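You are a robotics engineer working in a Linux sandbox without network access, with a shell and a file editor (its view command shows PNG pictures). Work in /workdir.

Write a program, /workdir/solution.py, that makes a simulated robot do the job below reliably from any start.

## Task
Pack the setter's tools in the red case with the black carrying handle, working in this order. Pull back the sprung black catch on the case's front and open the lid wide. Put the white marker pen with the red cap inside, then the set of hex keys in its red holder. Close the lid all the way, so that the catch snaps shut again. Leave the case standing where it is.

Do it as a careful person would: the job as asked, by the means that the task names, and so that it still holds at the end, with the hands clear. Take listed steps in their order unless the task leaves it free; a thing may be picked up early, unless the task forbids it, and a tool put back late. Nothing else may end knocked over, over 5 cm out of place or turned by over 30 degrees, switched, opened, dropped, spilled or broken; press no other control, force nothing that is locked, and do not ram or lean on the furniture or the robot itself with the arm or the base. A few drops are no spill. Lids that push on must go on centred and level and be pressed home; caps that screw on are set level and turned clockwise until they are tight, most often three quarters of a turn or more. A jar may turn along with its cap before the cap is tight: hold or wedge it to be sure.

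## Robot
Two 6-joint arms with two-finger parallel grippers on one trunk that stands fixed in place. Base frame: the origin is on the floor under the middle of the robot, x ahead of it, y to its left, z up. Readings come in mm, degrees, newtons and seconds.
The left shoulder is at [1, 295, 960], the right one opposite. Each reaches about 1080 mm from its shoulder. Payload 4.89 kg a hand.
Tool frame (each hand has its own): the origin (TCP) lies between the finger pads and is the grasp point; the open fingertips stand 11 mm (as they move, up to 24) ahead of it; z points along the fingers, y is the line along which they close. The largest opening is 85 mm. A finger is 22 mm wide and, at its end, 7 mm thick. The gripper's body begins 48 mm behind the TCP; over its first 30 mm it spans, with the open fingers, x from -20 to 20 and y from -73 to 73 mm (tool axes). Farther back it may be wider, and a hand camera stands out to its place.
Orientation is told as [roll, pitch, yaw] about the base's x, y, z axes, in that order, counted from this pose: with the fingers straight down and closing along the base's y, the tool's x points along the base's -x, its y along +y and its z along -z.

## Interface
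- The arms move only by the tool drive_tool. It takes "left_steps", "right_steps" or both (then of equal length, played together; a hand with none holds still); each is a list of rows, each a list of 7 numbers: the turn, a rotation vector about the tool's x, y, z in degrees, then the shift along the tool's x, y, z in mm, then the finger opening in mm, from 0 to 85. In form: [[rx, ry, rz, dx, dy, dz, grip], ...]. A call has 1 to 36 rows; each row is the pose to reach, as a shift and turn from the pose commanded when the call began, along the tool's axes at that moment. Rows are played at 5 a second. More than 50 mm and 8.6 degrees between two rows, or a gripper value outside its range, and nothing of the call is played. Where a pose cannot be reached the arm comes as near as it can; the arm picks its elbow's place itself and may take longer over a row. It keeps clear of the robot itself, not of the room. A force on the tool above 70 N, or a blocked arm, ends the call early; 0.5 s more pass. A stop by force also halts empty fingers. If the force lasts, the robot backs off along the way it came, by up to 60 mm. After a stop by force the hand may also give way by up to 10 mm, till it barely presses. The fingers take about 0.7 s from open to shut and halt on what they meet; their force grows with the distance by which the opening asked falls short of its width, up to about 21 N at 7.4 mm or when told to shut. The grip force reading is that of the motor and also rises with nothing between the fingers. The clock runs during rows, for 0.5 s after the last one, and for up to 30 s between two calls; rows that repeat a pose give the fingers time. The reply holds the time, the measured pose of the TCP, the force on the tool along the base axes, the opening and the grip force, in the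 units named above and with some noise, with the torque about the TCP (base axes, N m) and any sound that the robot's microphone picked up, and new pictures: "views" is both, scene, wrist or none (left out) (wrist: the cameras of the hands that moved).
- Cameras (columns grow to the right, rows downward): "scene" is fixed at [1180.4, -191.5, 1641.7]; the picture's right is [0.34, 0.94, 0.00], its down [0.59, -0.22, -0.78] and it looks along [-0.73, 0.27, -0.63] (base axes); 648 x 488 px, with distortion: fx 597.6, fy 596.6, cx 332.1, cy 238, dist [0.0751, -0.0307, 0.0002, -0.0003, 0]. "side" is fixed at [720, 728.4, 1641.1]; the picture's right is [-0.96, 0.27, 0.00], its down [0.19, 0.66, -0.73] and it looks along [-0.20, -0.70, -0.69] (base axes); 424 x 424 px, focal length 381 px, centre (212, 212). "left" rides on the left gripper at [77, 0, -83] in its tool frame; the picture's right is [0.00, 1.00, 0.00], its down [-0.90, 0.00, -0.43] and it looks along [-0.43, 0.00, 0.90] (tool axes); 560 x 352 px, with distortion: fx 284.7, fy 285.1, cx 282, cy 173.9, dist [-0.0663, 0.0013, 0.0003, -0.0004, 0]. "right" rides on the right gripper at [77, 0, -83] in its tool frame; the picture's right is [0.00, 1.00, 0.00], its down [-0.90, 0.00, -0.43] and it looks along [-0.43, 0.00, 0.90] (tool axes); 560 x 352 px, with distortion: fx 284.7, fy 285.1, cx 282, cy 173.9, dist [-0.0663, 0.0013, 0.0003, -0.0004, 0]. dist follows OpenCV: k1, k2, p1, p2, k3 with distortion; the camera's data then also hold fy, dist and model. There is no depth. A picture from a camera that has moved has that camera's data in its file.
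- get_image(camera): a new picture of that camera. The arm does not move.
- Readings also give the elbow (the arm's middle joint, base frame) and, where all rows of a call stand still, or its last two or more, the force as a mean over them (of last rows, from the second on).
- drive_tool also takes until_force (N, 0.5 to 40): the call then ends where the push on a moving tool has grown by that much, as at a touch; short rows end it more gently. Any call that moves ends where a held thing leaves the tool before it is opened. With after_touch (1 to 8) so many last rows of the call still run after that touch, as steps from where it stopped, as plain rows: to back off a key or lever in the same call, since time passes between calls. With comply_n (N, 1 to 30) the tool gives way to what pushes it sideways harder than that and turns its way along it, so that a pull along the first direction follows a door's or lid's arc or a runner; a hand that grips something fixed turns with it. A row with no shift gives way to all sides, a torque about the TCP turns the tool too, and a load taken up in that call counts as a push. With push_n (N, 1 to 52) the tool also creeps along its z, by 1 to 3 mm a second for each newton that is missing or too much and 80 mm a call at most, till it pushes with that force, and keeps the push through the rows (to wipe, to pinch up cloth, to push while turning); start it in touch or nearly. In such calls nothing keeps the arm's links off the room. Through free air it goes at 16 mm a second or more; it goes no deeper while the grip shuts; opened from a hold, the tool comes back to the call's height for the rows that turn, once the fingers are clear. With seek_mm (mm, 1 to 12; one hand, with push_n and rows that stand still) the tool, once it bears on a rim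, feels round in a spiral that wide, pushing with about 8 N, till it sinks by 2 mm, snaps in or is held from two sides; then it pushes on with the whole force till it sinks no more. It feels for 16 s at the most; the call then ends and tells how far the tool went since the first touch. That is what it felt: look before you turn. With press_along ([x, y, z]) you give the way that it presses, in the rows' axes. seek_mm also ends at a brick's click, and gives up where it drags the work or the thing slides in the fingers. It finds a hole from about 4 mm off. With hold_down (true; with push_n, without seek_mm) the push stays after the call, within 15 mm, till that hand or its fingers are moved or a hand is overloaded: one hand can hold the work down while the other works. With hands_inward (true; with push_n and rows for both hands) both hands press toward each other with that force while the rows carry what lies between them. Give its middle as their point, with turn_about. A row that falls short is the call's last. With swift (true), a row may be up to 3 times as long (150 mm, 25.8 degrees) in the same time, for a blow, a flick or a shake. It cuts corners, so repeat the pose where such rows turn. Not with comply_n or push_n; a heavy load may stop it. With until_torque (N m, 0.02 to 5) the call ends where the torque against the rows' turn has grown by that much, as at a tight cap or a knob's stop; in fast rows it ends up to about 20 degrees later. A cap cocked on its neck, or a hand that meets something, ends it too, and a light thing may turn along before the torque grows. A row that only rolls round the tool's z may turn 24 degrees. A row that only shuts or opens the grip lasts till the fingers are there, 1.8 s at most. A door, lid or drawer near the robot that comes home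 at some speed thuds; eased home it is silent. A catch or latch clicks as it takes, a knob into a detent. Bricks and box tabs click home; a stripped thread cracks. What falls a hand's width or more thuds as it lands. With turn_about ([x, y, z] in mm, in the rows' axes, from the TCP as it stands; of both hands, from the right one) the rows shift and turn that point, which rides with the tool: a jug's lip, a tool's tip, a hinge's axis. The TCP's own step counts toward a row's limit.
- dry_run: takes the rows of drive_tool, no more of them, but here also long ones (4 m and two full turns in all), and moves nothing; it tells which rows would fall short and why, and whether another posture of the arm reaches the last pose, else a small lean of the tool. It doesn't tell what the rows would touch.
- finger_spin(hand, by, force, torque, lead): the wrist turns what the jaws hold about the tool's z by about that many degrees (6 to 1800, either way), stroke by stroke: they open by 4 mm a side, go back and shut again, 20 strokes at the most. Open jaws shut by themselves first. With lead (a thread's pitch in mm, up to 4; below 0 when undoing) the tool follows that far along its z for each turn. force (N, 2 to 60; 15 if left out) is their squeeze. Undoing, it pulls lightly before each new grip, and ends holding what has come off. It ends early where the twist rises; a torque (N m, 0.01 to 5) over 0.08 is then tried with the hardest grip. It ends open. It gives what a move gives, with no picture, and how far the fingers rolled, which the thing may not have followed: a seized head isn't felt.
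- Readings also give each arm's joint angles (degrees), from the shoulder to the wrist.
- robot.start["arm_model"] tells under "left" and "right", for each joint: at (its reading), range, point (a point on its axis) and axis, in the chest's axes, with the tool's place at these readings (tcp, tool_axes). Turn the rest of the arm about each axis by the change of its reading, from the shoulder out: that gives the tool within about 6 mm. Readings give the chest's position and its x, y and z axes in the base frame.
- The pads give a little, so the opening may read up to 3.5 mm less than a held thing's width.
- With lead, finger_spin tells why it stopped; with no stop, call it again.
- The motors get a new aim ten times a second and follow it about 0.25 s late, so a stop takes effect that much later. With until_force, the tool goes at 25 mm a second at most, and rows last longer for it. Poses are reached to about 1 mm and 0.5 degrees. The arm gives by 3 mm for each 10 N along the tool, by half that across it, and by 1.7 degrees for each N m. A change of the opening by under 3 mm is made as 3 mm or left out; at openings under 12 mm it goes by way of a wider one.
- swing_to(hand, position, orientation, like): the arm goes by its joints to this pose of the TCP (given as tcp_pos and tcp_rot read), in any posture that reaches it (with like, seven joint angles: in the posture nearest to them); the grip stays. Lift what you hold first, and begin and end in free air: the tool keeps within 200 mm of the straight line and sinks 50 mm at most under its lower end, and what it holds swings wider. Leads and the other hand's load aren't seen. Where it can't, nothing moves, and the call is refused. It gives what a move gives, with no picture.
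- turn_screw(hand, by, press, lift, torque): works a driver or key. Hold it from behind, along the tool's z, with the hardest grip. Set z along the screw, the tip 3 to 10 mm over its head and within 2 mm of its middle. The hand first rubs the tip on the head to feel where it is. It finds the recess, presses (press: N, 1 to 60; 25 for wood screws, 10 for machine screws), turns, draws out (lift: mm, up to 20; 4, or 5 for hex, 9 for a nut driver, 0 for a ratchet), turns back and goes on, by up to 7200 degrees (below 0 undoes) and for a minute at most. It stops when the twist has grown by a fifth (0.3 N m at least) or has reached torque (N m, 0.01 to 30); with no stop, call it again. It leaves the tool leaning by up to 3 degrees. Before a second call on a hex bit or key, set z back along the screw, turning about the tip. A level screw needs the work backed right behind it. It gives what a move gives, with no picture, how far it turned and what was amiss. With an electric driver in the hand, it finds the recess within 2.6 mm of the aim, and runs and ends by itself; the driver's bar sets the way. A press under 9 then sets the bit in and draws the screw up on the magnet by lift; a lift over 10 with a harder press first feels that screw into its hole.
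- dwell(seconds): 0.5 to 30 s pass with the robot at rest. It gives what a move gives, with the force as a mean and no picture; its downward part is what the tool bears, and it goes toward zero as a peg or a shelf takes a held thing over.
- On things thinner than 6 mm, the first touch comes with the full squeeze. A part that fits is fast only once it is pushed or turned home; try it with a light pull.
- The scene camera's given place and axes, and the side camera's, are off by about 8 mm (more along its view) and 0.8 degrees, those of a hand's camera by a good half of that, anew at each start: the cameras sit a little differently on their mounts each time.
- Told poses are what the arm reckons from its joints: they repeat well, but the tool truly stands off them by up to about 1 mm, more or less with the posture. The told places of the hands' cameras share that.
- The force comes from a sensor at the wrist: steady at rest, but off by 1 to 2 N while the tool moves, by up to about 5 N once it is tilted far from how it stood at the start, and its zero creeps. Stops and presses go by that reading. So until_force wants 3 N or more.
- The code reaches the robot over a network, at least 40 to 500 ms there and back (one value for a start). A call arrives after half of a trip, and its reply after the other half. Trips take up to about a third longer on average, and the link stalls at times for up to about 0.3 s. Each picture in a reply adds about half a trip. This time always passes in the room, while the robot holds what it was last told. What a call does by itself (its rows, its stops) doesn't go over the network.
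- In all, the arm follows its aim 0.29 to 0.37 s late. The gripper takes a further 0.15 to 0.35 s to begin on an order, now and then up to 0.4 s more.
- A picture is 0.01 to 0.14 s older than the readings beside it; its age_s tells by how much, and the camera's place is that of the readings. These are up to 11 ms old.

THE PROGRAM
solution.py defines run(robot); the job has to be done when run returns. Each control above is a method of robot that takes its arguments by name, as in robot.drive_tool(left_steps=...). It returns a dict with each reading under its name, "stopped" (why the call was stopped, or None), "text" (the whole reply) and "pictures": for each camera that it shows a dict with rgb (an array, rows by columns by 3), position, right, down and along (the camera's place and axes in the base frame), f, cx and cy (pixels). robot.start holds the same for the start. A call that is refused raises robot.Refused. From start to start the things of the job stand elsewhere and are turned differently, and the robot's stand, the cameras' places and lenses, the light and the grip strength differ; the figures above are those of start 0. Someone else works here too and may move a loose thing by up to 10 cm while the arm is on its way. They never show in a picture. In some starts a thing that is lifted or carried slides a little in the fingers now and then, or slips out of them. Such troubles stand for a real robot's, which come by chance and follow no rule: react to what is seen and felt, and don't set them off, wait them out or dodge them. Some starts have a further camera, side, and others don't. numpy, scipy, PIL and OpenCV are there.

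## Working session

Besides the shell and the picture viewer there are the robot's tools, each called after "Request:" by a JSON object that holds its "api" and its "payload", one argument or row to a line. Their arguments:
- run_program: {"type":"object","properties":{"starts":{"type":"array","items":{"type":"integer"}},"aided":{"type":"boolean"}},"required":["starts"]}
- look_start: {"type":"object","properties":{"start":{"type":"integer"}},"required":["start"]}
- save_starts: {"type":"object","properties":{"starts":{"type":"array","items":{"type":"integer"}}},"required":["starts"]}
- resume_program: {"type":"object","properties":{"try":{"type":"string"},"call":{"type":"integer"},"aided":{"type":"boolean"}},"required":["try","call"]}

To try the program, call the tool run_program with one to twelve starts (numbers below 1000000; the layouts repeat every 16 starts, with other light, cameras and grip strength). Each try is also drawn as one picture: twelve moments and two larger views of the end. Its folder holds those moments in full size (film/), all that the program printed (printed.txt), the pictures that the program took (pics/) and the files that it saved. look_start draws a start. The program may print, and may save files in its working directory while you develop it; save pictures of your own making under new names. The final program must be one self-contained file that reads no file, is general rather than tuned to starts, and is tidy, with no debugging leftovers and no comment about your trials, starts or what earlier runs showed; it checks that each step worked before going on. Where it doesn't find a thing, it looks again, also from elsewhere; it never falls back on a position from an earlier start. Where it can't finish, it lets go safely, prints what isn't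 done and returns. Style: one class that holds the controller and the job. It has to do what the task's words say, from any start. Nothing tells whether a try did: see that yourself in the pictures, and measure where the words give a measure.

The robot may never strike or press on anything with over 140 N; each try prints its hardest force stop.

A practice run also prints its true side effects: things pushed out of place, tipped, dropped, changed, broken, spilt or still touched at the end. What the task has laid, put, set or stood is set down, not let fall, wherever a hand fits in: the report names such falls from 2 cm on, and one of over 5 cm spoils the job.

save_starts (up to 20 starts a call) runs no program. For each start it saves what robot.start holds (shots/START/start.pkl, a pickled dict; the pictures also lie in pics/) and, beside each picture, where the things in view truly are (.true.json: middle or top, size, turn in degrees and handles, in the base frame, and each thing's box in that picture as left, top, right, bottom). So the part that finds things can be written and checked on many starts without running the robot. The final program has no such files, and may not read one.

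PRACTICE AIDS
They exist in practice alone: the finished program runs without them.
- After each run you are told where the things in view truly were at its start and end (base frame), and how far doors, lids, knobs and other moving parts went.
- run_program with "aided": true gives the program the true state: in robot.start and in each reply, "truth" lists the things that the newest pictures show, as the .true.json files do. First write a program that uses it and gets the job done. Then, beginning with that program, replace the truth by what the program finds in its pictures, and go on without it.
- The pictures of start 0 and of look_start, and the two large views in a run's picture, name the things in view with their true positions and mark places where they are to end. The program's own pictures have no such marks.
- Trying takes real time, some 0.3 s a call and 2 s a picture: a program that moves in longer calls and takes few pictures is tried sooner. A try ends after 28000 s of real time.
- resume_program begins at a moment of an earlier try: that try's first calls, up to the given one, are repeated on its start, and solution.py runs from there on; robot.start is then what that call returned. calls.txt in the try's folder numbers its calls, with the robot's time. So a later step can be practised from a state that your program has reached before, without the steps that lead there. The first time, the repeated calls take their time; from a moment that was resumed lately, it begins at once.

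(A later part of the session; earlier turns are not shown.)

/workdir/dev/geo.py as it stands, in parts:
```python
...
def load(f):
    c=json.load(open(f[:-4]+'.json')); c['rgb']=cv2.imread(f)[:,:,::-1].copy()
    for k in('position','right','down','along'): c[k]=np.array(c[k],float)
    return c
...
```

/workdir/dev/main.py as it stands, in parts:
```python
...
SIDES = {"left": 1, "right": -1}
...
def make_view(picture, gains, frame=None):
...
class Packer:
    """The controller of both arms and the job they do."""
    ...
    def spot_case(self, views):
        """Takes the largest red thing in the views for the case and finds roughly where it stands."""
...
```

```bash
cd /workdir; cat > dev/t1.py <<'E'
import sys,pickle,glob,json,time; sys.path.insert(0,'dev')
from main import *
np.set_printoptions(precision=1,suppress=True,linewidth=150)
class Fake:
    Refused=KeyError
    def __init__(s,st): s.start=st
def truth(i):
    T={}
    for f in glob.glob(f'shots/{i}/pics/*.true.json'):
        for t in json.load(open(f))['things']: T[t['name']]=t
    return T
def case_true(T): return np.array([*T['tip case lid']['handles'][0][:2],950,T['welding tip case']['yaw']+90,0.])
if __name__=='__main__':
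  for i in map(int,sys.argv[1:]):
    st=pickle.load(open(f'shots/{i}/start.pkl','rb')); p=Packer(Fake(st)); t=time.time(); o=[]
    for names in(['scene'],[n for n in st['pictures'] if n not in SIDES]):
        ok=p.spot_case([make_view(st['pictures'][n],p.gains[n]) for n in names]); o+=[ok,(p.case-case_true(truth(i)))[:4]]
    print(i,*o,round(time.time()-t,1))
E
python3 dev/t1.py 0 1 2 3 4 5 6 7 8 9 10 11 12 13 14 15
```

```text
0 True [ 16.7 -11.4  -2.4   0. ] True [  9.2 -11.4  -9.9   0. ] 0.2
1 True [12.7 -0.2  4.7 -1. ] True [ 2.7 -0.2 -7.8  0.5] 0.2
2 True [ -2.  -23.   11.8  -0.5] True [-13.4  -0.5 -26.2  -0.5] 0.2
3 True [-7.8  0.2 -2.   0. ] True [-2.8 -7.3  5.5  0. ] 0.2
4 True [-3.5 -5.5 -6.2  1. ] True [-3.5 -5.5 -3.7  1. ] 0.2
5 True [-21.8  -7.9  -9.4   0. ] True [-7.9 -5.7 -2.4 -1.5] 0.2
6 True [15.9 -4.   8.4 -0.5] True [-3.6 -5.5  1.  -2. ] 0.2
7 True [-1.9 13.1 -0.3 -1. ] True [-15.6  -7.6 -29.2  -1. ] 0.2
8 True [15.6  4.  41.1 -2. ] True [-1.9 -6.   7.4 -2. ] 0.2
9 True [-5.8 20.9 -4.4  0. ] True [11.7 18.5 30.5  0. ] 0.2
10 True [ 14.1   0.4 -14.6   0. ] True [-0.9  0.4  2.9 -1.5] 0.2
11 True [ 4.5 22.8 12.6  1. ] True [-6.   3.2 -2.  -0.5] 0.2
12 True [-1.5 -5.6 17.3  0. ] True [-1.5 -5.6  9.8 -1.5] 0.2
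13 True [-3.2  5.4  6.9  1. ] True [-8.2 -9.6 -5.6  2.5] 0.3
14 True [ 1.8 -1.1 -2.3 -0.5] True [-5.7  1.4  2.7 -0.5] 0.2
15 True [-2.  -4.4  3.1  0.5] True [ 3.  -4.4  5.6  0.5] 0.2
```

```bash
cd /workdir; wc -l dev/main.py; sed -n 1,420p dev/main.py
```

```text
1047 dev/main.py
"""Packs the marker pen and the hex key set into the red case and shuts it.

Lengths are in mm, angles in degrees, forces in N; poses are 4 x 4 matrices.
The case's frame lies in the middle of its underside, with x from the catch to
the hinge. A tool's frame lies in its middle, with x along it and z up.
"""
import itertools

import cv2
import numpy as np
from scipy.ndimage import map_coordinates
from scipy.spatial.transform import Rotation

SIDES = {"left": 1, "right": -1}
WIDE = 85.0
CAMERA = np.array([[0, -0.9028, -0.43, 77], [1, 0, 0, 0], [0, -0.43, 0.9028, -83], [0, 0, 0, 1]])

# Boxes are given by their lowest and highest corner.
BODY = (-70, -109.3, 0), (70, 109.3, 63)
LID = (-70.3, -113, 63), (70.3, 113, 84.5)
LID_FITTINGS = ((-90, -19, 41), (-70, 19, 79)), ((-7, -58, 84), (7, 58, 111))
CARTON = (-150, -150, -130), (150, 150, 0)
WALL = 3.0
HINGE = (74, 0, 63)
LID_OPEN = 100.0

CATCH_PIVOT = (-76, 0, 74)
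CATCH_LIP = (-84, 0, 45)
CATCH_WIDTH = 28.0
CATCH_FREE, CATCH_STOP = 25.0, 40.0
CATCH_PITCH = -55.0
LIP_IN_HAND = (4.0, 0, 18.7)

# A look is a list of contrasts (colour, patches that have it, patches that lack it,
# the contrast to expect, whether it must be there). A patch is (x0, x1, y0, y1).
BARREL, CAP, PLUG = (-59, 18, -6, 6), (22, 67, -7, 7), (-67, -61, -6, 6)
MARKER = {
    "name": "marker pen", "side": "left", "length": 136, "shapes": [(16.5, 18)], "tips": 2.5,
    "looks": [[
        ("pale", [BARREL], [(-59, 18, 10, 16), (-59, 18, -16, -10)], 0.3, True),
        ("red", [CAP], [BARREL], 0.6, True),
        ("red", [PLUG], [BARREL], 0.3, True),
        ("pale", [(-59, -51, -6, 6), (10, 18, -6, 6)], [PLUG, (20, 28, -6, 6)], 0.6, False),
        ("red", [CAP], [(22, 67, 11, 17), (22, 67, -17, -11), (70, 78, -7, 7)], 1.0, False),
    ]],
}
KEY_BARS = (-45, 20, -11, 9)
HEX_KEYS = {
    "name": "hex key set", "side": "right", "length": 106, "shapes": [(36, 28), (28, 36)], "tips": 6.0,
    "looks": [[
        ("red", [(-52, 52, 13, 18)], [KEY_BARS], 0.3, True),
        ("red", [(-52, 52, -18, -13)], [KEY_BARS], 0.3, True),
        ("yellow", [(-46, 32, -12, -4)], [(-46, 22, -3, 7)], 0.12, True),
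        ("yellow", [(24, 32, -12, -4), (-46, -38, -12, -4)], [(35, 43, -12, -4), (-58, -50, -12, -4)], 0.2, False),
        ("red", [(42, 52, 13, 18), (42, 52, -18, -13), (-52, -42, 13, 18), (-52, -42, -18, -13)],
         [(55, 65, -18, 18), (-65, -55, -18, 18)], 0.5, False),
    ], [
        ("red", [(-35, 30, -11, 11)], [(-50, 50, 21, 28)], 0.7, True),
        ("red", [(-35, 30, -11, 11)], [(-50, 50, -28, -21)], 0.7, True),
        ("red", [(40, 51, -16, 16)], [(56, 66, -16, 16)], 0.3, True),
        ("red", [(-51, -40, -16, 16)], [(-66, -56, -16, 16)], 0.3, True),
    ]],
}


# Geometry

def pose(shift=(0, 0, 0), roll=0.0, pitch=0.0, yaw=0.0):
    result = np.eye(4)
    result[:3, :3] = Rotation.from_euler("xyz", [roll, pitch, yaw], degrees=True).as_matrix()
    result[:3, 3] = shift
    return result


FINGERS_DOWN = pose(pitch=180)


def hand_pose(shift=(0, 0, 0), roll=0.0, pitch=0.0, yaw=0.0):
    """A pose of the TCP, with the angles counted as the robot tells them."""
    return pose(shift, roll, pitch, yaw) @ FINGERS_DOWN


def hand_angles(tcp):
    return Rotation.from_matrix((tcp @ FINGERS_DOWN)[:3, :3]).as_euler("xyz", degrees=True)


def shifted(frame, x=0.0, y=0.0, z=0.0):
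    """The frame moved along the base's axes."""
    result = frame.copy()
    result[:3, 3] += x, y, z
    return result


def backed(tcp, distance):
    return shifted(tcp, *(-distance * tcp[:3, 2]))


def turned(point, axis, angle):
    """The turn about an axis through a point."""
    result = np.eye(4)
    result[:3, :3] = cv2.Rodrigues(np.radians(angle) * np.asarray(axis, float))[0]
    result[:3, 3] = point - result[:3, :3] @ point
    return result


def apply(frame, points):
    return np.asarray(points, float) @ frame[:3, :3].T + frame[:3, 3]


def apart(a, b):
    """The distance and the angle between two poses."""
    angle = Rotation.from_matrix(a[:3, :3].T @ b[:3, :3]).magnitude()
    return np.linalg.norm(a[:3, 3] - b[:3, 3]), np.degrees(angle)


def steps_between(start, end, stride, ease=False):
    """Hand poses from start to end that are at most a stride and 8 degrees apart."""
    shift, angles = end[:3, 3] - start[:3, 3], hand_angles(start)
    turn = hand_angles(end) - angles
    count = max(1, int(np.ceil(max(np.linalg.norm(shift) / stride, np.abs(turn).sum() / 8))))
    paces = [1 / 3, 2 / 3] + [1] * (count - 2) + [2 / 3, 1 / 3] if ease and count > 1 else [1] * count
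    return [hand_pose(start[:3, 3] + part * shift, *(angles + part * turn))
            for part in np.cumsum(paces) / sum(paces)]


def corners(box, inset=0.0):
    return np.array(list(itertools.product(*zip(np.add(box[0], inset), np.subtract(box[1], inset)))))


def box_distance(frame, box, points):
    """How far points are outside a box; below zero inside it."""
    local = (points - frame[:3, 3]) @ frame[:3, :3]
    excess = np.maximum(np.subtract(box[0], local), local - box[1])
    return np.linalg.norm(np.maximum(excess, 0), axis=-1) + np.minimum(excess.max(-1), 0)


def climb(score, guess, steps, rounds):
    """Pattern search for the values with the best score; a step of 0 keeps its value."""
    best, values, steps = score(guess), np.array(guess, float), np.array(steps, float)
    for _ in range(rounds):
        for _ in range(15):
            before = best
            for move in np.concatenate([np.diag(steps), -np.diag(steps)]):
                trial = score(values + move) if move.any() else best
                if trial > best:
                    best, values = trial, values + move
            if best == before:
                break
        steps /= 2
    return values, best


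# Shapes: a part is the convex hull of some points, rounded by a radius.

def level_frame(place):
    return pose(place[:3], yaw=place[3])


def lid_turn(angle):
    return turned(HINGE, (0, 1, 0), angle)


def case_parts(state):
    """The body and the lid for a state (x, y, z, yaw, lid angle)."""
    frame = level_frame(state)
    return [(apply(frame, corners(BODY, 1.2)), 1.2), (apply(frame @ lid_turn(state[4]), corners(LID, 5.5)), 5.5)]


def carton_parts(place):
    return [(apply(level_frame(place), corners(CARTON)), 0.0)]


def item_box(item, shape):
    half = np.array([item["length"], *item["shapes"][shape]]) / 2
    return -half, half


def tip_reach(opening):
    """How far the fingertips stand ahead of the TCP; their linkage swings them forward as they shut."""
    return np.sqrt(57.5 ** 2 - (opening / 2 - 5.6) ** 2) - 32.5


def pad_points(side, opening):
    tip = tip_reach(opening)
    profile = [(end * (5.9 + 5 * np.cos(arc)), tip - 5 + 5 * np.sin(arc))
               for end in (-1, 1) for arc in np.radians([0, 30, 60, 90])]
    profile += [(-10.9, tip - 37.5), (10.9, tip - 37.5)]
    return np.array([(x, side * (opening / 2 + y), z) for x, z in profile for y in (0.35, 7.85)])


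def finger_points(side, opening):
    """A pad with the links that carry it."""
    tip, face = tip_reach(opening), opening / 2
    links = [(9, face + 15, tip - 14), (16, face + 33, tip - 51), (-14, face - 6, tip - 60), (18, 75, -70)]
    return np.vstack([pad_points(side, opening), [(x, side * y, z) for x, y, z in links]])


def hand_balls(opening):
    """Balls (x, y, z, radius) that fill the gripper, its camera and the wrist."""
    tip, face = tip_reach(opening), opening / 2
    finger = [(7, face + 3.5, tip - 4, 4), (7, face + 7, tip - 20, 7), (5, face + 12, tip - 34, 10),
              (8, face + 21, tip - 51, 11), (8, 42 + face / 3, -52, 11), (8, 55, -74, 13)]
    trunk = [(0, 0, -72, 26), (0, 0, -110, 43), (0, 0, -150, 43), (0, 0, -195, 44), (0, 0, -245, 47),
             (82, 0, -100, 21), (55, 0, -115, 15), (-46, 0, -103, 28)]
    return np.array([(a * x, b * y, z, r) for x, y, z, r in finger for a in (-1, 1) for b in (-1, 1)] + trunk)


# Pictures: a view holds a camera's pose, its lens and a map for each colour.

def make_view(picture, gains, frame=None):
    if frame is None:
        frame = np.eye(4)
        frame[:3] = np.transpose([picture[key] for key in ("right", "down", "along", "position")])
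    rgb = cv2.GaussianBlur(np.float32(picture["rgb"] * gains), (0, 0), 0.8)
    r, g, b = cv2.split(rgb)
    total = r + g + b + 15
    red = np.clip(np.minimum(r - g, r - 2 * g + b) / total / 0.3, 0, 1)
    return {"pose": frame, "focal": np.array([picture["f"], picture.get("fy", picture["f"])]),
            "centre": np.array([picture["cx"], picture["cy"]]), "dist": picture.get("dist", np.zeros(5)),
            "free": np.ones(r.shape, bool), "red": red, "yellow": (np.minimum(r, g) - b) / total,
            "brown": np.float32(((r - b) / total > 0.14) & (r - g > 0.5 * (g - b)) & (red < 0.4)),
            "pale": np.log(rgb.min(2) + 15), "dark": -np.log(rgb.max(2) + 15)}


def white_balance(rgb):
    """Gains that make the bulk of a picture of the room grey."""
    pixels = rgb.reshape(-1, 3) + 1.0
    pixels = pixels[pixels[:, 1] > np.median(pixels[:, 1])]
    return np.median(pixels[:, 1:2] / pixels, axis=0)


def project(view, points, distort=True):
    """Pixels and depths of points."""
    local = (points - view["pose"][:3, 3]) @ view["pose"][:3, :3]
    depth = np.maximum(local[..., 2], 5.0)
    x, y = local[..., 0] / depth, local[..., 1] / depth
    if distort:
        k1, k2, p1, p2, k3 = view["dist"]
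        r2 = np.minimum(x * x + y * y, 1.6)
        gain = 1 + r2 * (k1 + r2 * (k2 + r2 * k3))
        x, y = (x * gain + 2 * p1 * x * y + p2 * (r2 + 2 * x * x),
                y * gain + 2 * p2 * x * y + p1 * (r2 + 2 * y * y))
    return np.stack([x, y], -1) * view["focal"] + view["centre"], depth


def sample(image, pixels, mode="nearest"):
    return map_coordinates(image, [pixels[..., 1], pixels[..., 0]], order=1, mode=mode, output=np.float32)


def cover(view, parts, margin=0):
    """The pixels that the parts hide."""
    mask = np.zeros(view["free"].shape, np.uint8)
    for points, radius in parts:
        pixels, depth = project(view, points)
        hull = cv2.convexHull(np.int32(np.clip(pixels, -4000, 4000) * 8))
        cv2.fillConvexPoly(mask, hull, 1, shift=3)
        rim = round(2 * (margin + min(radius * view["focal"][0] / depth.mean(), 30)))
        if rim:
            cv2.polylines(mask, [hull], True, 1, rim, shift=3)
    return mask.view(bool)


def fit_area(views, colour, shape, guesses, steps):
    """The values for which the shape best overlaps a colour in the views, and that overlap (0 to 1)."""
    wanted = [(view[colour] > 0.4) & view["free"] for view in views]

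    def overlap(values):
        parts = shape(values)
        masks = [cover(view, parts) & view["free"] for view in views]
        return np.mean([np.count_nonzero(mask & want) / (np.count_nonzero(mask | want) + 1)
                        for mask, want in zip(masks, wanted)])

    return climb(overlap, max(guesses, key=overlap), steps, 4)


def outline(view, points):
    """Weights that blend a part's points into points on its silhouette, and into its tangents there."""
    pixels = project(view, points, distort=False)[0]
    ring = cv2.convexHull(np.float32(pixels), returnPoints=False)[:, 0]
    unit, blends = np.eye(len(points)), []
    for a, b in zip(ring, np.roll(ring, -1)):
        count = int(min(np.linalg.norm(pixels[b] - pixels[a]), 600) / 5)
        blends += [(unit[a] + part * (unit[b] - unit[a]), 0.002 * (unit[b] - unit[a]))
                   for part in np.linspace(0, 1, count + 2)[1:-1]]
    return np.reshape(blends, (-1, 2, len(points)))


def outline_pixels(view, part, blends):
    """Pixels on a part's silhouette and the outward normals there."""
    points, radius = part
    pixels, depth = project(view, blends[:, 0] @ points)
    tangents = project(view, blends.sum(1) @ points)[0] - pixels
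    normals = tangents[:, ::-1] * [1, -1] / (np.linalg.norm(tangents, axis=1, keepdims=True) + 1e-12)
    slant = np.hypot(1, ((pixels - view["centre"]) / view["focal"] * normals).sum(1))
    return pixels + normals * (radius * view["focal"][0] / depth * slant)[:, None], normals


def find_edges(image, pixels, normals, reach):
    """The steepest fall of the image along each normal, and whether it is distinct."""
    offsets = np.arange(-reach - 1.5, reach + 1.6, 0.5)
    lines = pixels[:, None] + offsets[:, None] * normals[:, None]
    profile = sum(sample(image, lines + aside * normals[:, None, ::-1] * [1, -1]) for aside in (-1.5, 0, 1.5)) / 3
    fall, offsets = profile[:, :-4] - profile[:, 4:], offsets[2:-2]
    peak = 1 + np.argmax((fall * np.exp(-(offsets / reach) ** 2 / 4.5))[:, 1:-1], axis=1)
    before, top, after = (fall[np.arange(len(peak)), peak + k] for k in (-1, 0, 1))
    found = offsets[peak] + 0.25 * np.clip((before - after) / np.minimum(before - 2 * top + after, -1e-6), -2, 2)
    return pixels + normals * found[:, None], top > 0.2


def fit_edges(view, colour, shape, guess, spread, reaches):
    """Refines values so that the shape's silhouette lies on a colour's edges; also tells the share that does."""
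    values, weight = np.array(guess, float), np.asarray(spread, float) ** -2.0
    for reach in reaches:
        parts, matches, visible = shape(values), [], 0
        for index, part in enumerate(parts):
            blends = outline(view, part[0])
            pixels, normals = outline_pixels(view, part, blends)
            free = view["free"] & ~cover(view, parts[:index] + parts[index + 1:], 6)
            seen = sample(np.pad(free[5:-5, 5:-5], 5).view(np.uint8), pixels, "constant") > 0.9
            edges, distinct = find_edges(view[colour], pixels, normals, reach)
            keep = seen & distinct
            matches.append((blends[keep], edges[keep], normals[keep]))
            visible += seen.sum()

        def misses(trial):
            return np.concatenate([((outline_pixels(view, part, blends)[0] - edges) * normals).sum(1)
                                   for part, (blends, edges, normals) in zip(shape(trial), matches)])

        for _ in range(3):
            miss = misses(values)
            slopes = np.transpose([(misses(values + step) - miss) / 0.01 for step in 0.01 * np.eye(len(values))])
            trusted = slopes.T / (1 + (miss / (0.2 + 0.4 * reach)) ** 2) ** 2
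            values -= np.linalg.solve(trusted @ slopes + np.diag(weight), trusted @ miss + weight * (values - guess))
    return values, np.count_nonzero(np.abs(misses(values)) < 1.5) / max(visible, 30)


def contrast_probes(look):
    """For each contrast of a look: its colour, points (x, y), their weights and whether it must be there."""
    probes = []
    for colour, having, lacking, expected, needed in look:
        inside, outside = (np.vstack([np.mgrid[x0:x1 + 0.1:2, y0:y1 + 0.1:1].reshape(2, -1).T
                                      for x0, x1, y0, y1 in patches]) for patches in (having, lacking))
        weights = np.repeat([1 / len(inside), -1 / len(outside)], [len(inside), len(outside)]) / expected
        probes.append((colour, np.vstack([inside, outside]), weights, needed))
    return probes


def match_look(view, probes, face):
    """How sharply a look lies on a face's frame, and how sure (0 to 1) it is there at all."""
    sharpness, sureness = 0.0, 1.0
    for colour, points, weights, needed in probes:
        contrast = weights @ sample(view[colour], project(view, points @ face[:3, :2].T + face[:3, 3])[0])
        sharpness += contrast
        sureness *= np.clip(contrast, 0, 1) if needed else 1
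    return sharpness, sureness


def scan_look(view, probes, centre, radius, allowed):
    """The place (x, y, z, yaw) on a level plane round a centre where a look fits best, and its sureness."""
    cell, half = 2.5, 33
    span = np.arange(-radius - half * cell, radius + half * cell, cell)
    plane = np.stack(np.broadcast_arrays(span[None, :], span[:, None], 0.0), -1) + centre
    pixels = project(view, plane)[0]
    free = sample(view["free"].view(np.uint8), pixels, "constant")
    maps = {colour: sample(view[colour], pixels) * (1 if colour == "pale" else free) for colour, *_ in probes}
    valid = allowed(plane) & (free > 0.5) & (np.abs(plane - centre).max(-1) <= radius)
    best = None, 0.0, 0.0
    for yaw in range(-180, 180, 8):
        sureness, sharpness = valid.astype(np.float32), 0.0
        for colour, points, weights, needed in probes:
            if needed:
                kernel = np.zeros((2 * half + 1, 2 * half + 1), np.float32)
                columns, rows = np.int32(np.round(points @ pose(yaw=yaw)[:2, :2].T / cell)).T + half
                np.add.at(kernel, (rows, columns), weights)
                contrast = cv2.filter2D(maps[colour], -1, kernel)
                sureness, sharpness = sureness * np.clip(contrast, 0, 1), sharpness + contrast
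        rank = sureness * sharpness
        index = np.unravel_index(np.argmax(rank), rank.shape)
        if rank[index] > best[2]:
            best = np.append(plane[index], yaw), sureness[index], rank[index]
    return best[:2]


class Packer:
    """The controller of both arms and the job they do."""

    def __init__(self, robot):
        self.robot = robot
        self.readings = dict(robot.start)
        self.gains = {name: white_balance(picture["rgb"]) for name, picture in robot.start["pictures"].items()}
        self.aim = {hand: self.tcp(hand) for hand in SIDES}
        self.opening = dict.fromkeys(SIDES, WIDE)
        self.mount = dict.fromkeys(SIDES, CAMERA)
        self.case = None      # x, y, z, yaw, lid angle
        self.carton = None    # x, y, z of its top, yaw
        self.held = None      # the tool in a hand
        self.packed = {}      # by name: a tool's frame in the case's frame and its box
        self.dropped = set()  # names of tools that left the fingers on the way

    # Moving

    def tcp(self, hand):
        return hand_pose(self.readings[hand + "_tcp_pos"], *self.readings[hand + "_tcp_rot"])

    def play(self, hand, poses, **options):
        """Drives through poses, one to a row, and returns the last reply."""
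        for first in range(0, len(poses), 36):
            chunk, origin = poses[first:first + 36], np.linalg.inv(self.aim[hand])
            rows = [[*Rotation.from_matrix(step[:3, :3]).as_rotvec(degrees=True).tolist(), *step[:3, 3].tolist(),
                     float(self.opening[hand])] for step in origin @ np.array(chunk)]
            reply = self.robot.drive_tool(**{hand + "_steps": rows}, **options)
            self.readings.update(reply)
            self.aim[hand] = self.tcp(hand) if reply["stopped"] else chunk[-1]
            if reply["stopped"]:
                break
        return reply

    def follow(self, hand, poses):
        """Drives through poses that nothing should hinder."""
        stopped = self.play(hand, poses + poses[-1:])["stopped"]
```

```bash
cd /workdir; sed -n 420,760p dev/main.py
```

```text
        stopped = self.play(hand, poses + poses[-1:])["stopped"]
        self.check_hold(hand)
        if stopped or apart(self.tcp(hand), poses[-1])[0] > 15:
            raise RuntimeError(f"the {hand} hand did not get through: {stopped or 'it fell short'}")

    def move(self, hand, *goals, stride=40):
        """Goes in straight lines through free air."""
        self.aim[hand] = self.tcp(hand)
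        stride = min(stride, 28) if self.held else stride
        self.follow(hand, [step for start, end in zip((self.aim[hand],) + goals, goals)
                           for step in steps_between(start, end, stride, ease=True)])

    def feel(self, hand, goal, force=5):
        """Creeps to a pose, stopping at a touch, and tells how far it still was."""
        self.aim[hand] = self.tcp(hand)
        self.play(hand, steps_between(self.aim[hand], goal, 5) + [goal], until_force=force)
        self.check_hold(hand)
        return apart(self.tcp(hand), goal)[0]

    def set_opening(self, hand, opening):
        """Opens or shuts the fingers where they are and tells the opening they came to."""
        self.opening[hand] = opening
        self.play(hand, [self.aim[hand]] * 3)
        return self.readings[hand + "_opening"]

    def check_hold(self, hand):
        held = self.held
        if held and held["hand"] == hand and self.readings[hand + "_opening"] < held["width"] - 10:
            self.held = None
            self.dropped.add(held["item"]["name"])
            raise RuntimeError(f"the {held['item']['name']} slipped out of the fingers")

    def travel(self, hand, goal):
        """Goes to a pose by the lowest route that keeps clear of the case and the carton."""
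        start, frame = self.tcp(hand), level_frame(self.case)
        low = min(start[2, 3], goal[2, 3]) < self.case[2] + 60
        routes = [] if low and np.linalg.norm(start[:2, 3] - goal[:2, 3]) > 60 else [[goal]]
        for height in self.case[2] + np.array([130, 190, 260]):
            up, over = (self.within_reach(hand, shifted(end, z=max(height - end[2, 3], 0))) for end in (start, goal))
            routes.append([up, over, goal])
            for ahead in (110, 190):
                via = hand_pose(apply(frame, (-ahead, SIDES[hand] * 130, height - self.case[2])),
                                yaw=(hand_angles(start)[2] + hand_angles(goal)[2]) / 2)
                routes.append([up, self.within_reach(hand, via), over, goal])
        enough = min(20, self.clearance(hand, start) - 2, self.clearance(hand, goal) - 2)
        for route in routes:
            steps = (step for a, b in zip([start] + route, route) for step in steps_between(a, b, 25))
            if all(self.clearance(hand, step) >= enough for step in steps):
                return self.move(hand, *(b for a, b in zip([start] + route, route) if max(apart(a, b)) > 0.1), goal)
        raise RuntimeError(f"no clear way for the {hand} hand")

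    def park(self, hand):
        """Takes a hand to its own side of the bench, from where its camera overlooks that side."""
        self.travel(hand, self.lookout(hand))

    def lookout(self, hand, ahead=-100, aside=350):
        x, y, z = self.case[:3]
        return self.within_reach(hand, hand_pose((x + ahead, y / 2 + SIDES[hand] * aside, z + 250)))

    # Reach and clearance

    def posture(self, hand, goal):
        """Joint angles and joint places that put the TCP at a pose, or None if that is out of easy reach."""
        model = self.robot.start["arm_model"][hand]
        chest, home = np.eye(4), np.eye(4)
        chest[:3] = np.transpose([*self.readings["chest axes"], self.readings["chest position"]])
        home[:3] = np.transpose([*model["tool_axes"], model["tcp"]])
        change = np.zeros(len(model["at"]))
        for _ in range(40):
            link, places, axes = chest, [], []
            for point, axis, angle in zip(model["point"], model["axis"], change):
                places.append(apply(link, point))
                axes.append(link[:3, :3] @ axis)
                link = link @ turned(point, axis, angle)
            tcp = link @ home
            error = np.append((goal[:3, 3] - tcp[:3, 3]) / 300, cv2.Rodrigues(goal[:3, :3] @ tcp[:3, :3].T)[0])
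            if np.linalg.norm(error) < 0.003:
                angles, limits = model["at"] + change, np.array(model["range"])
                angles[-1] = (angles[-1] + 180) % 360 - 180
                inside = np.minimum(angles - limits[:, 0], limits[:, 1] - angles) >= 12
                return (angles, np.array(places)) if (inside | (limits[:, 0] == limits[:, 1])).all() else None
            slopes = np.vstack([np.cross(axes, tcp[:3, 3] - places).T / 300, np.transpose(axes)])
            step = np.degrees(slopes.T @ np.linalg.solve(slopes @ slopes.T + 0.002 * np.eye(6), error))
            change += step / max(1, np.abs(step).max() / 20)
        return None

    def within_reach(self, hand, goal):
        """The pose, leaned about the TCP toward the shoulder as little as makes it reachable."""
        outward = goal[:2, 3] - self.robot.start["arm_model"][hand]["point"][0][:2]
        axis = np.array([outward[1], -outward[0], 0]) / np.linalg.norm(outward)
        for lean in range(0, 46, 3):
            leaned = turned(goal[:3, 3], axis, lean) @ goal
            if self.posture(hand, leaned):
                return leaned
        return goal

    def obstacles(self):
        frame = level_frame(self.case)
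        lid = frame @ lid_turn(self.case[4])
        (x0, y0, z0), (x1, y1, z1) = BODY
        walls = [((x0, y0, z0), (x0 + WALL, y1, z1)), ((x1 - WALL, y0, z0), (x1, y1, z1)),
                 ((x0, y0, z0), (x1, y0 + WALL, z1)), ((x0, y1 - WALL, z0), (x1, y1, z1))]
        boxes = [(frame, wall) for wall in walls] + [(lid, box) for box in (LID, *LID_FITTINGS)]
        boxes += [(frame @ place, box) for place, box in self.packed.values()]
        if self.carton is not None:
            boxes.append((level_frame(self.carton), (CARTON[0], (*CARTON[1][:2], -15))))
        return boxes

    def hand_clearances(self, tcps, opening, carried=None):
        """For each pose, the gap between the obstacles and the hand with what it carries."""
        balls = hand_balls(opening)
        if carried:
            low, high = carried["box"]
            radius = min(high[1:])
            line = itertools.product(np.linspace(low[0] + radius - 3, high[0] - radius + 3, 9),
                                     (low[1] + radius, high[1] - radius), (0,))
            balls = np.vstack([balls, [(*centre, radius) for centre in apply(carried["seat"], list(line))]])
        tcps = np.asarray(tcps)
        centres = balls[:, :3] @ tcps[:, :3, :3].transpose(0, 2, 1) + tcps[:, None, :3, 3]
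        return np.min([(box_distance(*box, centres) - balls[:, 3]).min(1) for box in self.obstacles()], axis=0)

    def arm_clearance(self, hand, tcp):
        """The gap between the obstacles and the forearm and wrist; far below zero where a pose is out of reach."""
        posture = self.posture(hand, tcp)
        if posture is None:
            return -1000.0
        elbow, first, second = posture[1][3:6]
        points = np.vstack([np.linspace(elbow, first, 10), np.linspace(first, second, 4)])
        return min(box_distance(*box, points).min() for box in self.obstacles()) - 46

    def clearance(self, hand, tcp):
        carried = self.held if self.held and self.held["hand"] == hand else None
        opening = carried["width"] if carried else self.opening[hand]
        return min(self.hand_clearances([tcp], opening, carried)[0], self.arm_clearance(hand, tcp))

    # Seeing

    def picture(self, hand):
        """A picture from a hand that has come to rest."""
        return self.play(hand, [self.aim[hand]] * 2, views="wrist")["pictures"][hand]

    def look(self, hand):
        view = make_view(self.picture(hand), self.gains[hand], self.tcp(hand) @ self.mount[hand])
        self.check_hold(hand)
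        opening = self.readings[hand + "_opening"]
        view["free"] = ~cover(view, [(apply(self.tcp(hand), finger_points(side, opening)), 0) for side in (-1, 1)], 4)
        return view

    def room_views(self):
        """New views from the cameras that stand in the room."""
        return [make_view(self.robot.get_image(camera=name)["pictures"][name], self.gains[name])
                for name in self.gains if name not in SIDES]

    def calibrate(self, hand):
        """Finds how a hand's camera sits on its mount from the outline of the open fingers."""
        pictures = [self.robot.start["pictures"][hand]]
        for ahead, aside in (-190, 420), (-100, 350), (-150, 300), (-220, 350), (-100, 450):
            self.travel(hand, self.lookout(hand, ahead, aside))
            pictures.append(self.picture(hand))
            if len(pictures) < 3:
                continue
            # The fingers stay dark in the brightest of all pictures, while the background changes.
            brightest = np.max([picture["rgb"] for picture in pictures], axis=0)
            view = make_view({**pictures[0], "rgb": brightest}, self.gains[hand], np.eye(4))
            pads = [pad_points(side, self.readings[hand + "_opening"]) for side in (-1, 1)]

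            def shape(error):
                return [(apply(np.linalg.inv(CAMERA @ pose(error[:3], *error[3:])), pad), 0) for pad in pads]

            fits = []
            for seed in itertools.product((-4, 4), repeat=3):
                rough = fit_edges(view, "dark", shape, seed + (0, 0, 0), [9] * 3 + [0.01] * 3, (14, 8, 4))[0]
                fits.append(fit_edges(view, "dark", shape, rough, [3] * 3 + [0.15] * 3, (3, 2)))
            error, agreement = max(fits, key=lambda fit: fit[1])
            if agreement > 0.4:
                self.mount[hand] = CAMERA @ pose(error[:3], *error[3:])
                return
        raise RuntimeError(f"the {hand} camera does not show the fingers")

    def spot_case(self, views):
        """Takes the largest red thing in the views for the case and finds roughly where it stands."""
        guesses = []
        for view in views:
            count, _, stats, centres = cv2.connectedComponentsWithStats(np.uint8(view["red"] > 0.4))
            if count > 1:
                blob = 1 + np.argmax(stats[1:, cv2.CC_STAT_AREA])
                ray = np.append((centres[blob] - view["centre"]) / view["focal"], 1)
                depth = view["focal"][0] * np.sqrt(4 * LID[1][0] * LID[1][1] / stats[blob, cv2.CC_STAT_AREA])
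                for scale, yaw in itertools.product(np.arange(0.8, 1.3, 0.06), range(-75, 90, 25)):
                    x, y, z = apply(view["pose"], ray * depth * scale)
                    guesses.append((x, y, z - LID[1][2] / 2, yaw, 0))
        if not guesses:
            return False
        self.case, overlap = fit_area(views, "red", case_parts, guesses, (20, 20, 20, 12, 0))
        self.case[3] = (self.case[3] + 90) % 180 - 90
        return overlap > 0.25

    def measure_case(self, view, lid_angles=None, search=True):
        """Updates the case's state from a hand's view, if the view bears it out."""
        view, state = dict(view), self.case
        if self.held:
            carried = apply(self.tcp(self.held["hand"]) @ self.held["seat"], corners(self.held["box"]))
            view["free"] = view["free"] & ~cover(view, [(carried, 4)])
        height_known = self.carton is not None
        if search:
            guesses = [(state[0] + x, state[1] + y, state[2], state[3] + yaw, lid)
                       for x, y, yaw in itertools.product((0, -60, 60), (0, -60, 60), (0, -20, 20))
                       for lid in lid_angles or state[4:]]
            state = fit_area([view], "red", case_parts, guesses, (12, 12, 0 if height_known else 12, 6, 0))[0]
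        spread = 10, 10, 0.3 if height_known else 10, 5, 3 if lid_angles or state[4] else 0.001
        state, agreement = fit_edges(view, "red", case_parts, state, spread, (14, 8, 5, 3, 3))
        if agreement > 0.55:
            self.case = state
        return agreement > 0.55

    def overview(self, hand, back=0, turn=0):
        """A pose from which a hand's camera has the whole case above the fingers."""
        goal = level_frame(self.case) @ hand_pose((-90 - back, 0, 250 + back), pitch=-15, yaw=turn)
        return self.within_reach(hand, goal)

    def survey_case(self, hand):
        """Looks at the case from above until it is measured from where it should be; returns that view."""
        for back, turn in (0, 0), (0, 0), (40, 25), (0, 0), (40, -25), (0, 0):
            self.travel(hand, self.overview(hand, back, turn))
            before, view = level_frame(self.case), self.look(hand)
            if self.measure_case(view, (0, LID_OPEN)):
                self.case[4] = LID_OPEN if self.case[4] > 90 else 0 if self.case[4] < 10 else self.case[4]
                distance, angle = apart(before, level_frame(self.case))
                if distance < 40 and angle < 15:
                    return view
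        raise RuntimeError("the case cannot be made out")

    def measure_carton(self, views):
        """Finds the carton that the case stands on."""
        views = [{**view, "free": view["free"] & ~cover(view, case_parts(self.case), 3)} for view in views]
        guesses = [(*self.case[:3] + (x, y, 0), yaw)
                   for x, y, yaw in itertools.product((-70, 0, 70), (-70, 0, 70), (-30, 0, 30))]
        self.carton = fit_area(views, "brown", carton_parts, guesses, (20, 20, 0, 10))[0]

    def supports(self):
        """Where a tool may lie: the height, what hides that level and a test for points on it."""
        frame, carton = level_frame(self.case), level_frame(self.carton)
        case = case_parts(self.case)

        def off(place, box, points):
            tall = (*box[0][:2], -1000), (*box[1][:2], 1000)
            return box_distance(place, tall, points)

        return {"bench": (self.case[2] + CARTON[0][2], case + carton_parts(self.carton),
                          lambda points: off(carton, CARTON, points) > 0),
                "carton": (self.case[2], case,
                           lambda points: (off(carton, CARTON, points) < 0) & (off(frame, BODY, points) > 0)),
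                "case": (self.case[2] + WALL, [], lambda points: off(frame, BODY, points) < -8)}

    def find_item(self, view, item, levels, centre, radius):
        """The likeliest sighting of a tool within a radius, or None."""
        sightings = []
        for level, shape in itertools.product(levels, range(len(item["shapes"]))):
            if shape and (item["name"] not in self.dropped or level == "case"):
                continue
            floor, hiding, allowed = self.supports()[level]
            box, probes = item_box(item, shape), contrast_probes(item["looks"][shape])
            masked = {**view, "free": view["free"] & ~cover(view, hiding, 2)}
            face = floor + 2 * box[1][2] - 4
            place, sureness = scan_look(masked, probes, np.append(centre[:2], face), radius, allowed)
            if sureness > 0.3:
                place = climb(lambda trial: match_look(view, probes, level_frame(trial))[0], place, (2, 2, 0, 3), 3)[0]
                sharpness, sureness = match_look(view, probes, level_frame(place))
                place[2] = floor + box[1][2]
                sightings.append({"frame": level_frame(place), "box": box, "probes": probes, "level": level,
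                                  "floor": floor, "sureness": sureness, "rank": sureness * sharpness})
        return max((seen for seen in sightings if seen["sureness"] > 0.5), key=lambda seen: seen["rank"], default=None)

    def search_item(self, item):
        """Looks for a tool from more and more places."""
        own = item["side"]
        other, = set(SIDES) - {own}
        levels = ("bench", "carton", "case") if item["name"] in self.dropped else ("bench", "carton")
        for hand, ahead, aside in ((own, -100, 350), (own, None, None), (own, 40, 270), (own, -230, 270),
                                   (own, -40, 560), (other, -100, 350), (other, -230, 270), (other, 40, 270)):
            if ahead is None:
                self.park(other)
                view = self.survey_case(hand)
            else:
                self.travel(hand, self.lookout(hand, ahead, aside))
                view = self.look(hand)
            seen = self.find_item(view, item, levels, self.tcp(hand)[:3, 3] + (60, 0, 0), 330)
            if seen:
                return seen
            self.park(hand)
        for view in self.room_views():
            seen = self.find_item(view, item, levels[:2], self.case, 700)
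            if seen:
                return seen
        raise RuntimeError(f"the {item['name']} is nowhere to be seen")

    def measure_seat(self, view):
        """Updates how the carried tool sits between the fingers, where it may slide and swivel."""
        held, tcp = self.held, self.tcp(self.held["hand"])
        face = pose((0, 0, held["box"][1][2] - 4))

        def seat(slip):
            return pose((slip[0], 0, slip[1])) @ turned((0, 0, 12), (0, 1, 0), slip[2]) @ held["seat"]

        def score(slip):
            return match_look(view, held["probes"], tcp @ seat(slip) @ face)[0] - 0.01 * np.abs(slip).sum()

        guesses = itertools.product(range(-24, 25, 6), (0, 5), range(-24, 25, 8))
        slip = climb(score, max(guesses, key=score), (3, 2, 4), 3)[0]
        if match_look(view, held["probes"], tcp @ seat(slip) @ face)[1] > 0.4:
            held["seat"] = seat(slip)

    # The lid

    def catch_pose(self, catch, lid, pitch):
        """The TCP with the catch's lip between the fingertips, for given angles of catch, lid and hand."""
        lip = apply(lid_turn(lid) @ turned(CATCH_PIVOT, (0, 1, 0), catch), CATCH_LIP)
        return level_frame(self.case) @ hand_pose(lip, pitch=pitch) @ pose(np.negative(LIP_IN_HAND))

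    def choose_lid_hand(self):
        """The hand that reaches the open lid best, and the pitch at which it does; the other one is parked."""
        for pitch in np.arange(-37, CATCH_PITCH - 6, -6):
            bends = {}
            for hand in SIDES:
                shut, wide = (self.posture(hand, backed(self.catch_pose(*angles), 20))
                              for angles in ((0, 0, CATCH_PITCH), (0, LID_OPEN, pitch)))
                if shut and wide and self.posture(hand, self.catch_pose(0, LID_OPEN, pitch)):
                    bends[hand] = wide[0][3]
            if bends:
                hand = max(bends, key=bends.get)
                self.park(*set(SIDES) - {hand})
                return hand, pitch
        raise RuntimeError("the lid is out of reach")

    def pinch_catch(self, hand, lid, pitch):
        """Aims from close by, takes the catch by its sides and returns an opening that lets it swivel."""
        self.opening[hand] = WIDE
        for _ in range(3):
            self.travel(hand, backed(self.catch_pose(0, lid, pitch), 45))
            before = self.catch_pose(0, lid, pitch)
            if not self.measure_case(self.look(hand), search=False):
```

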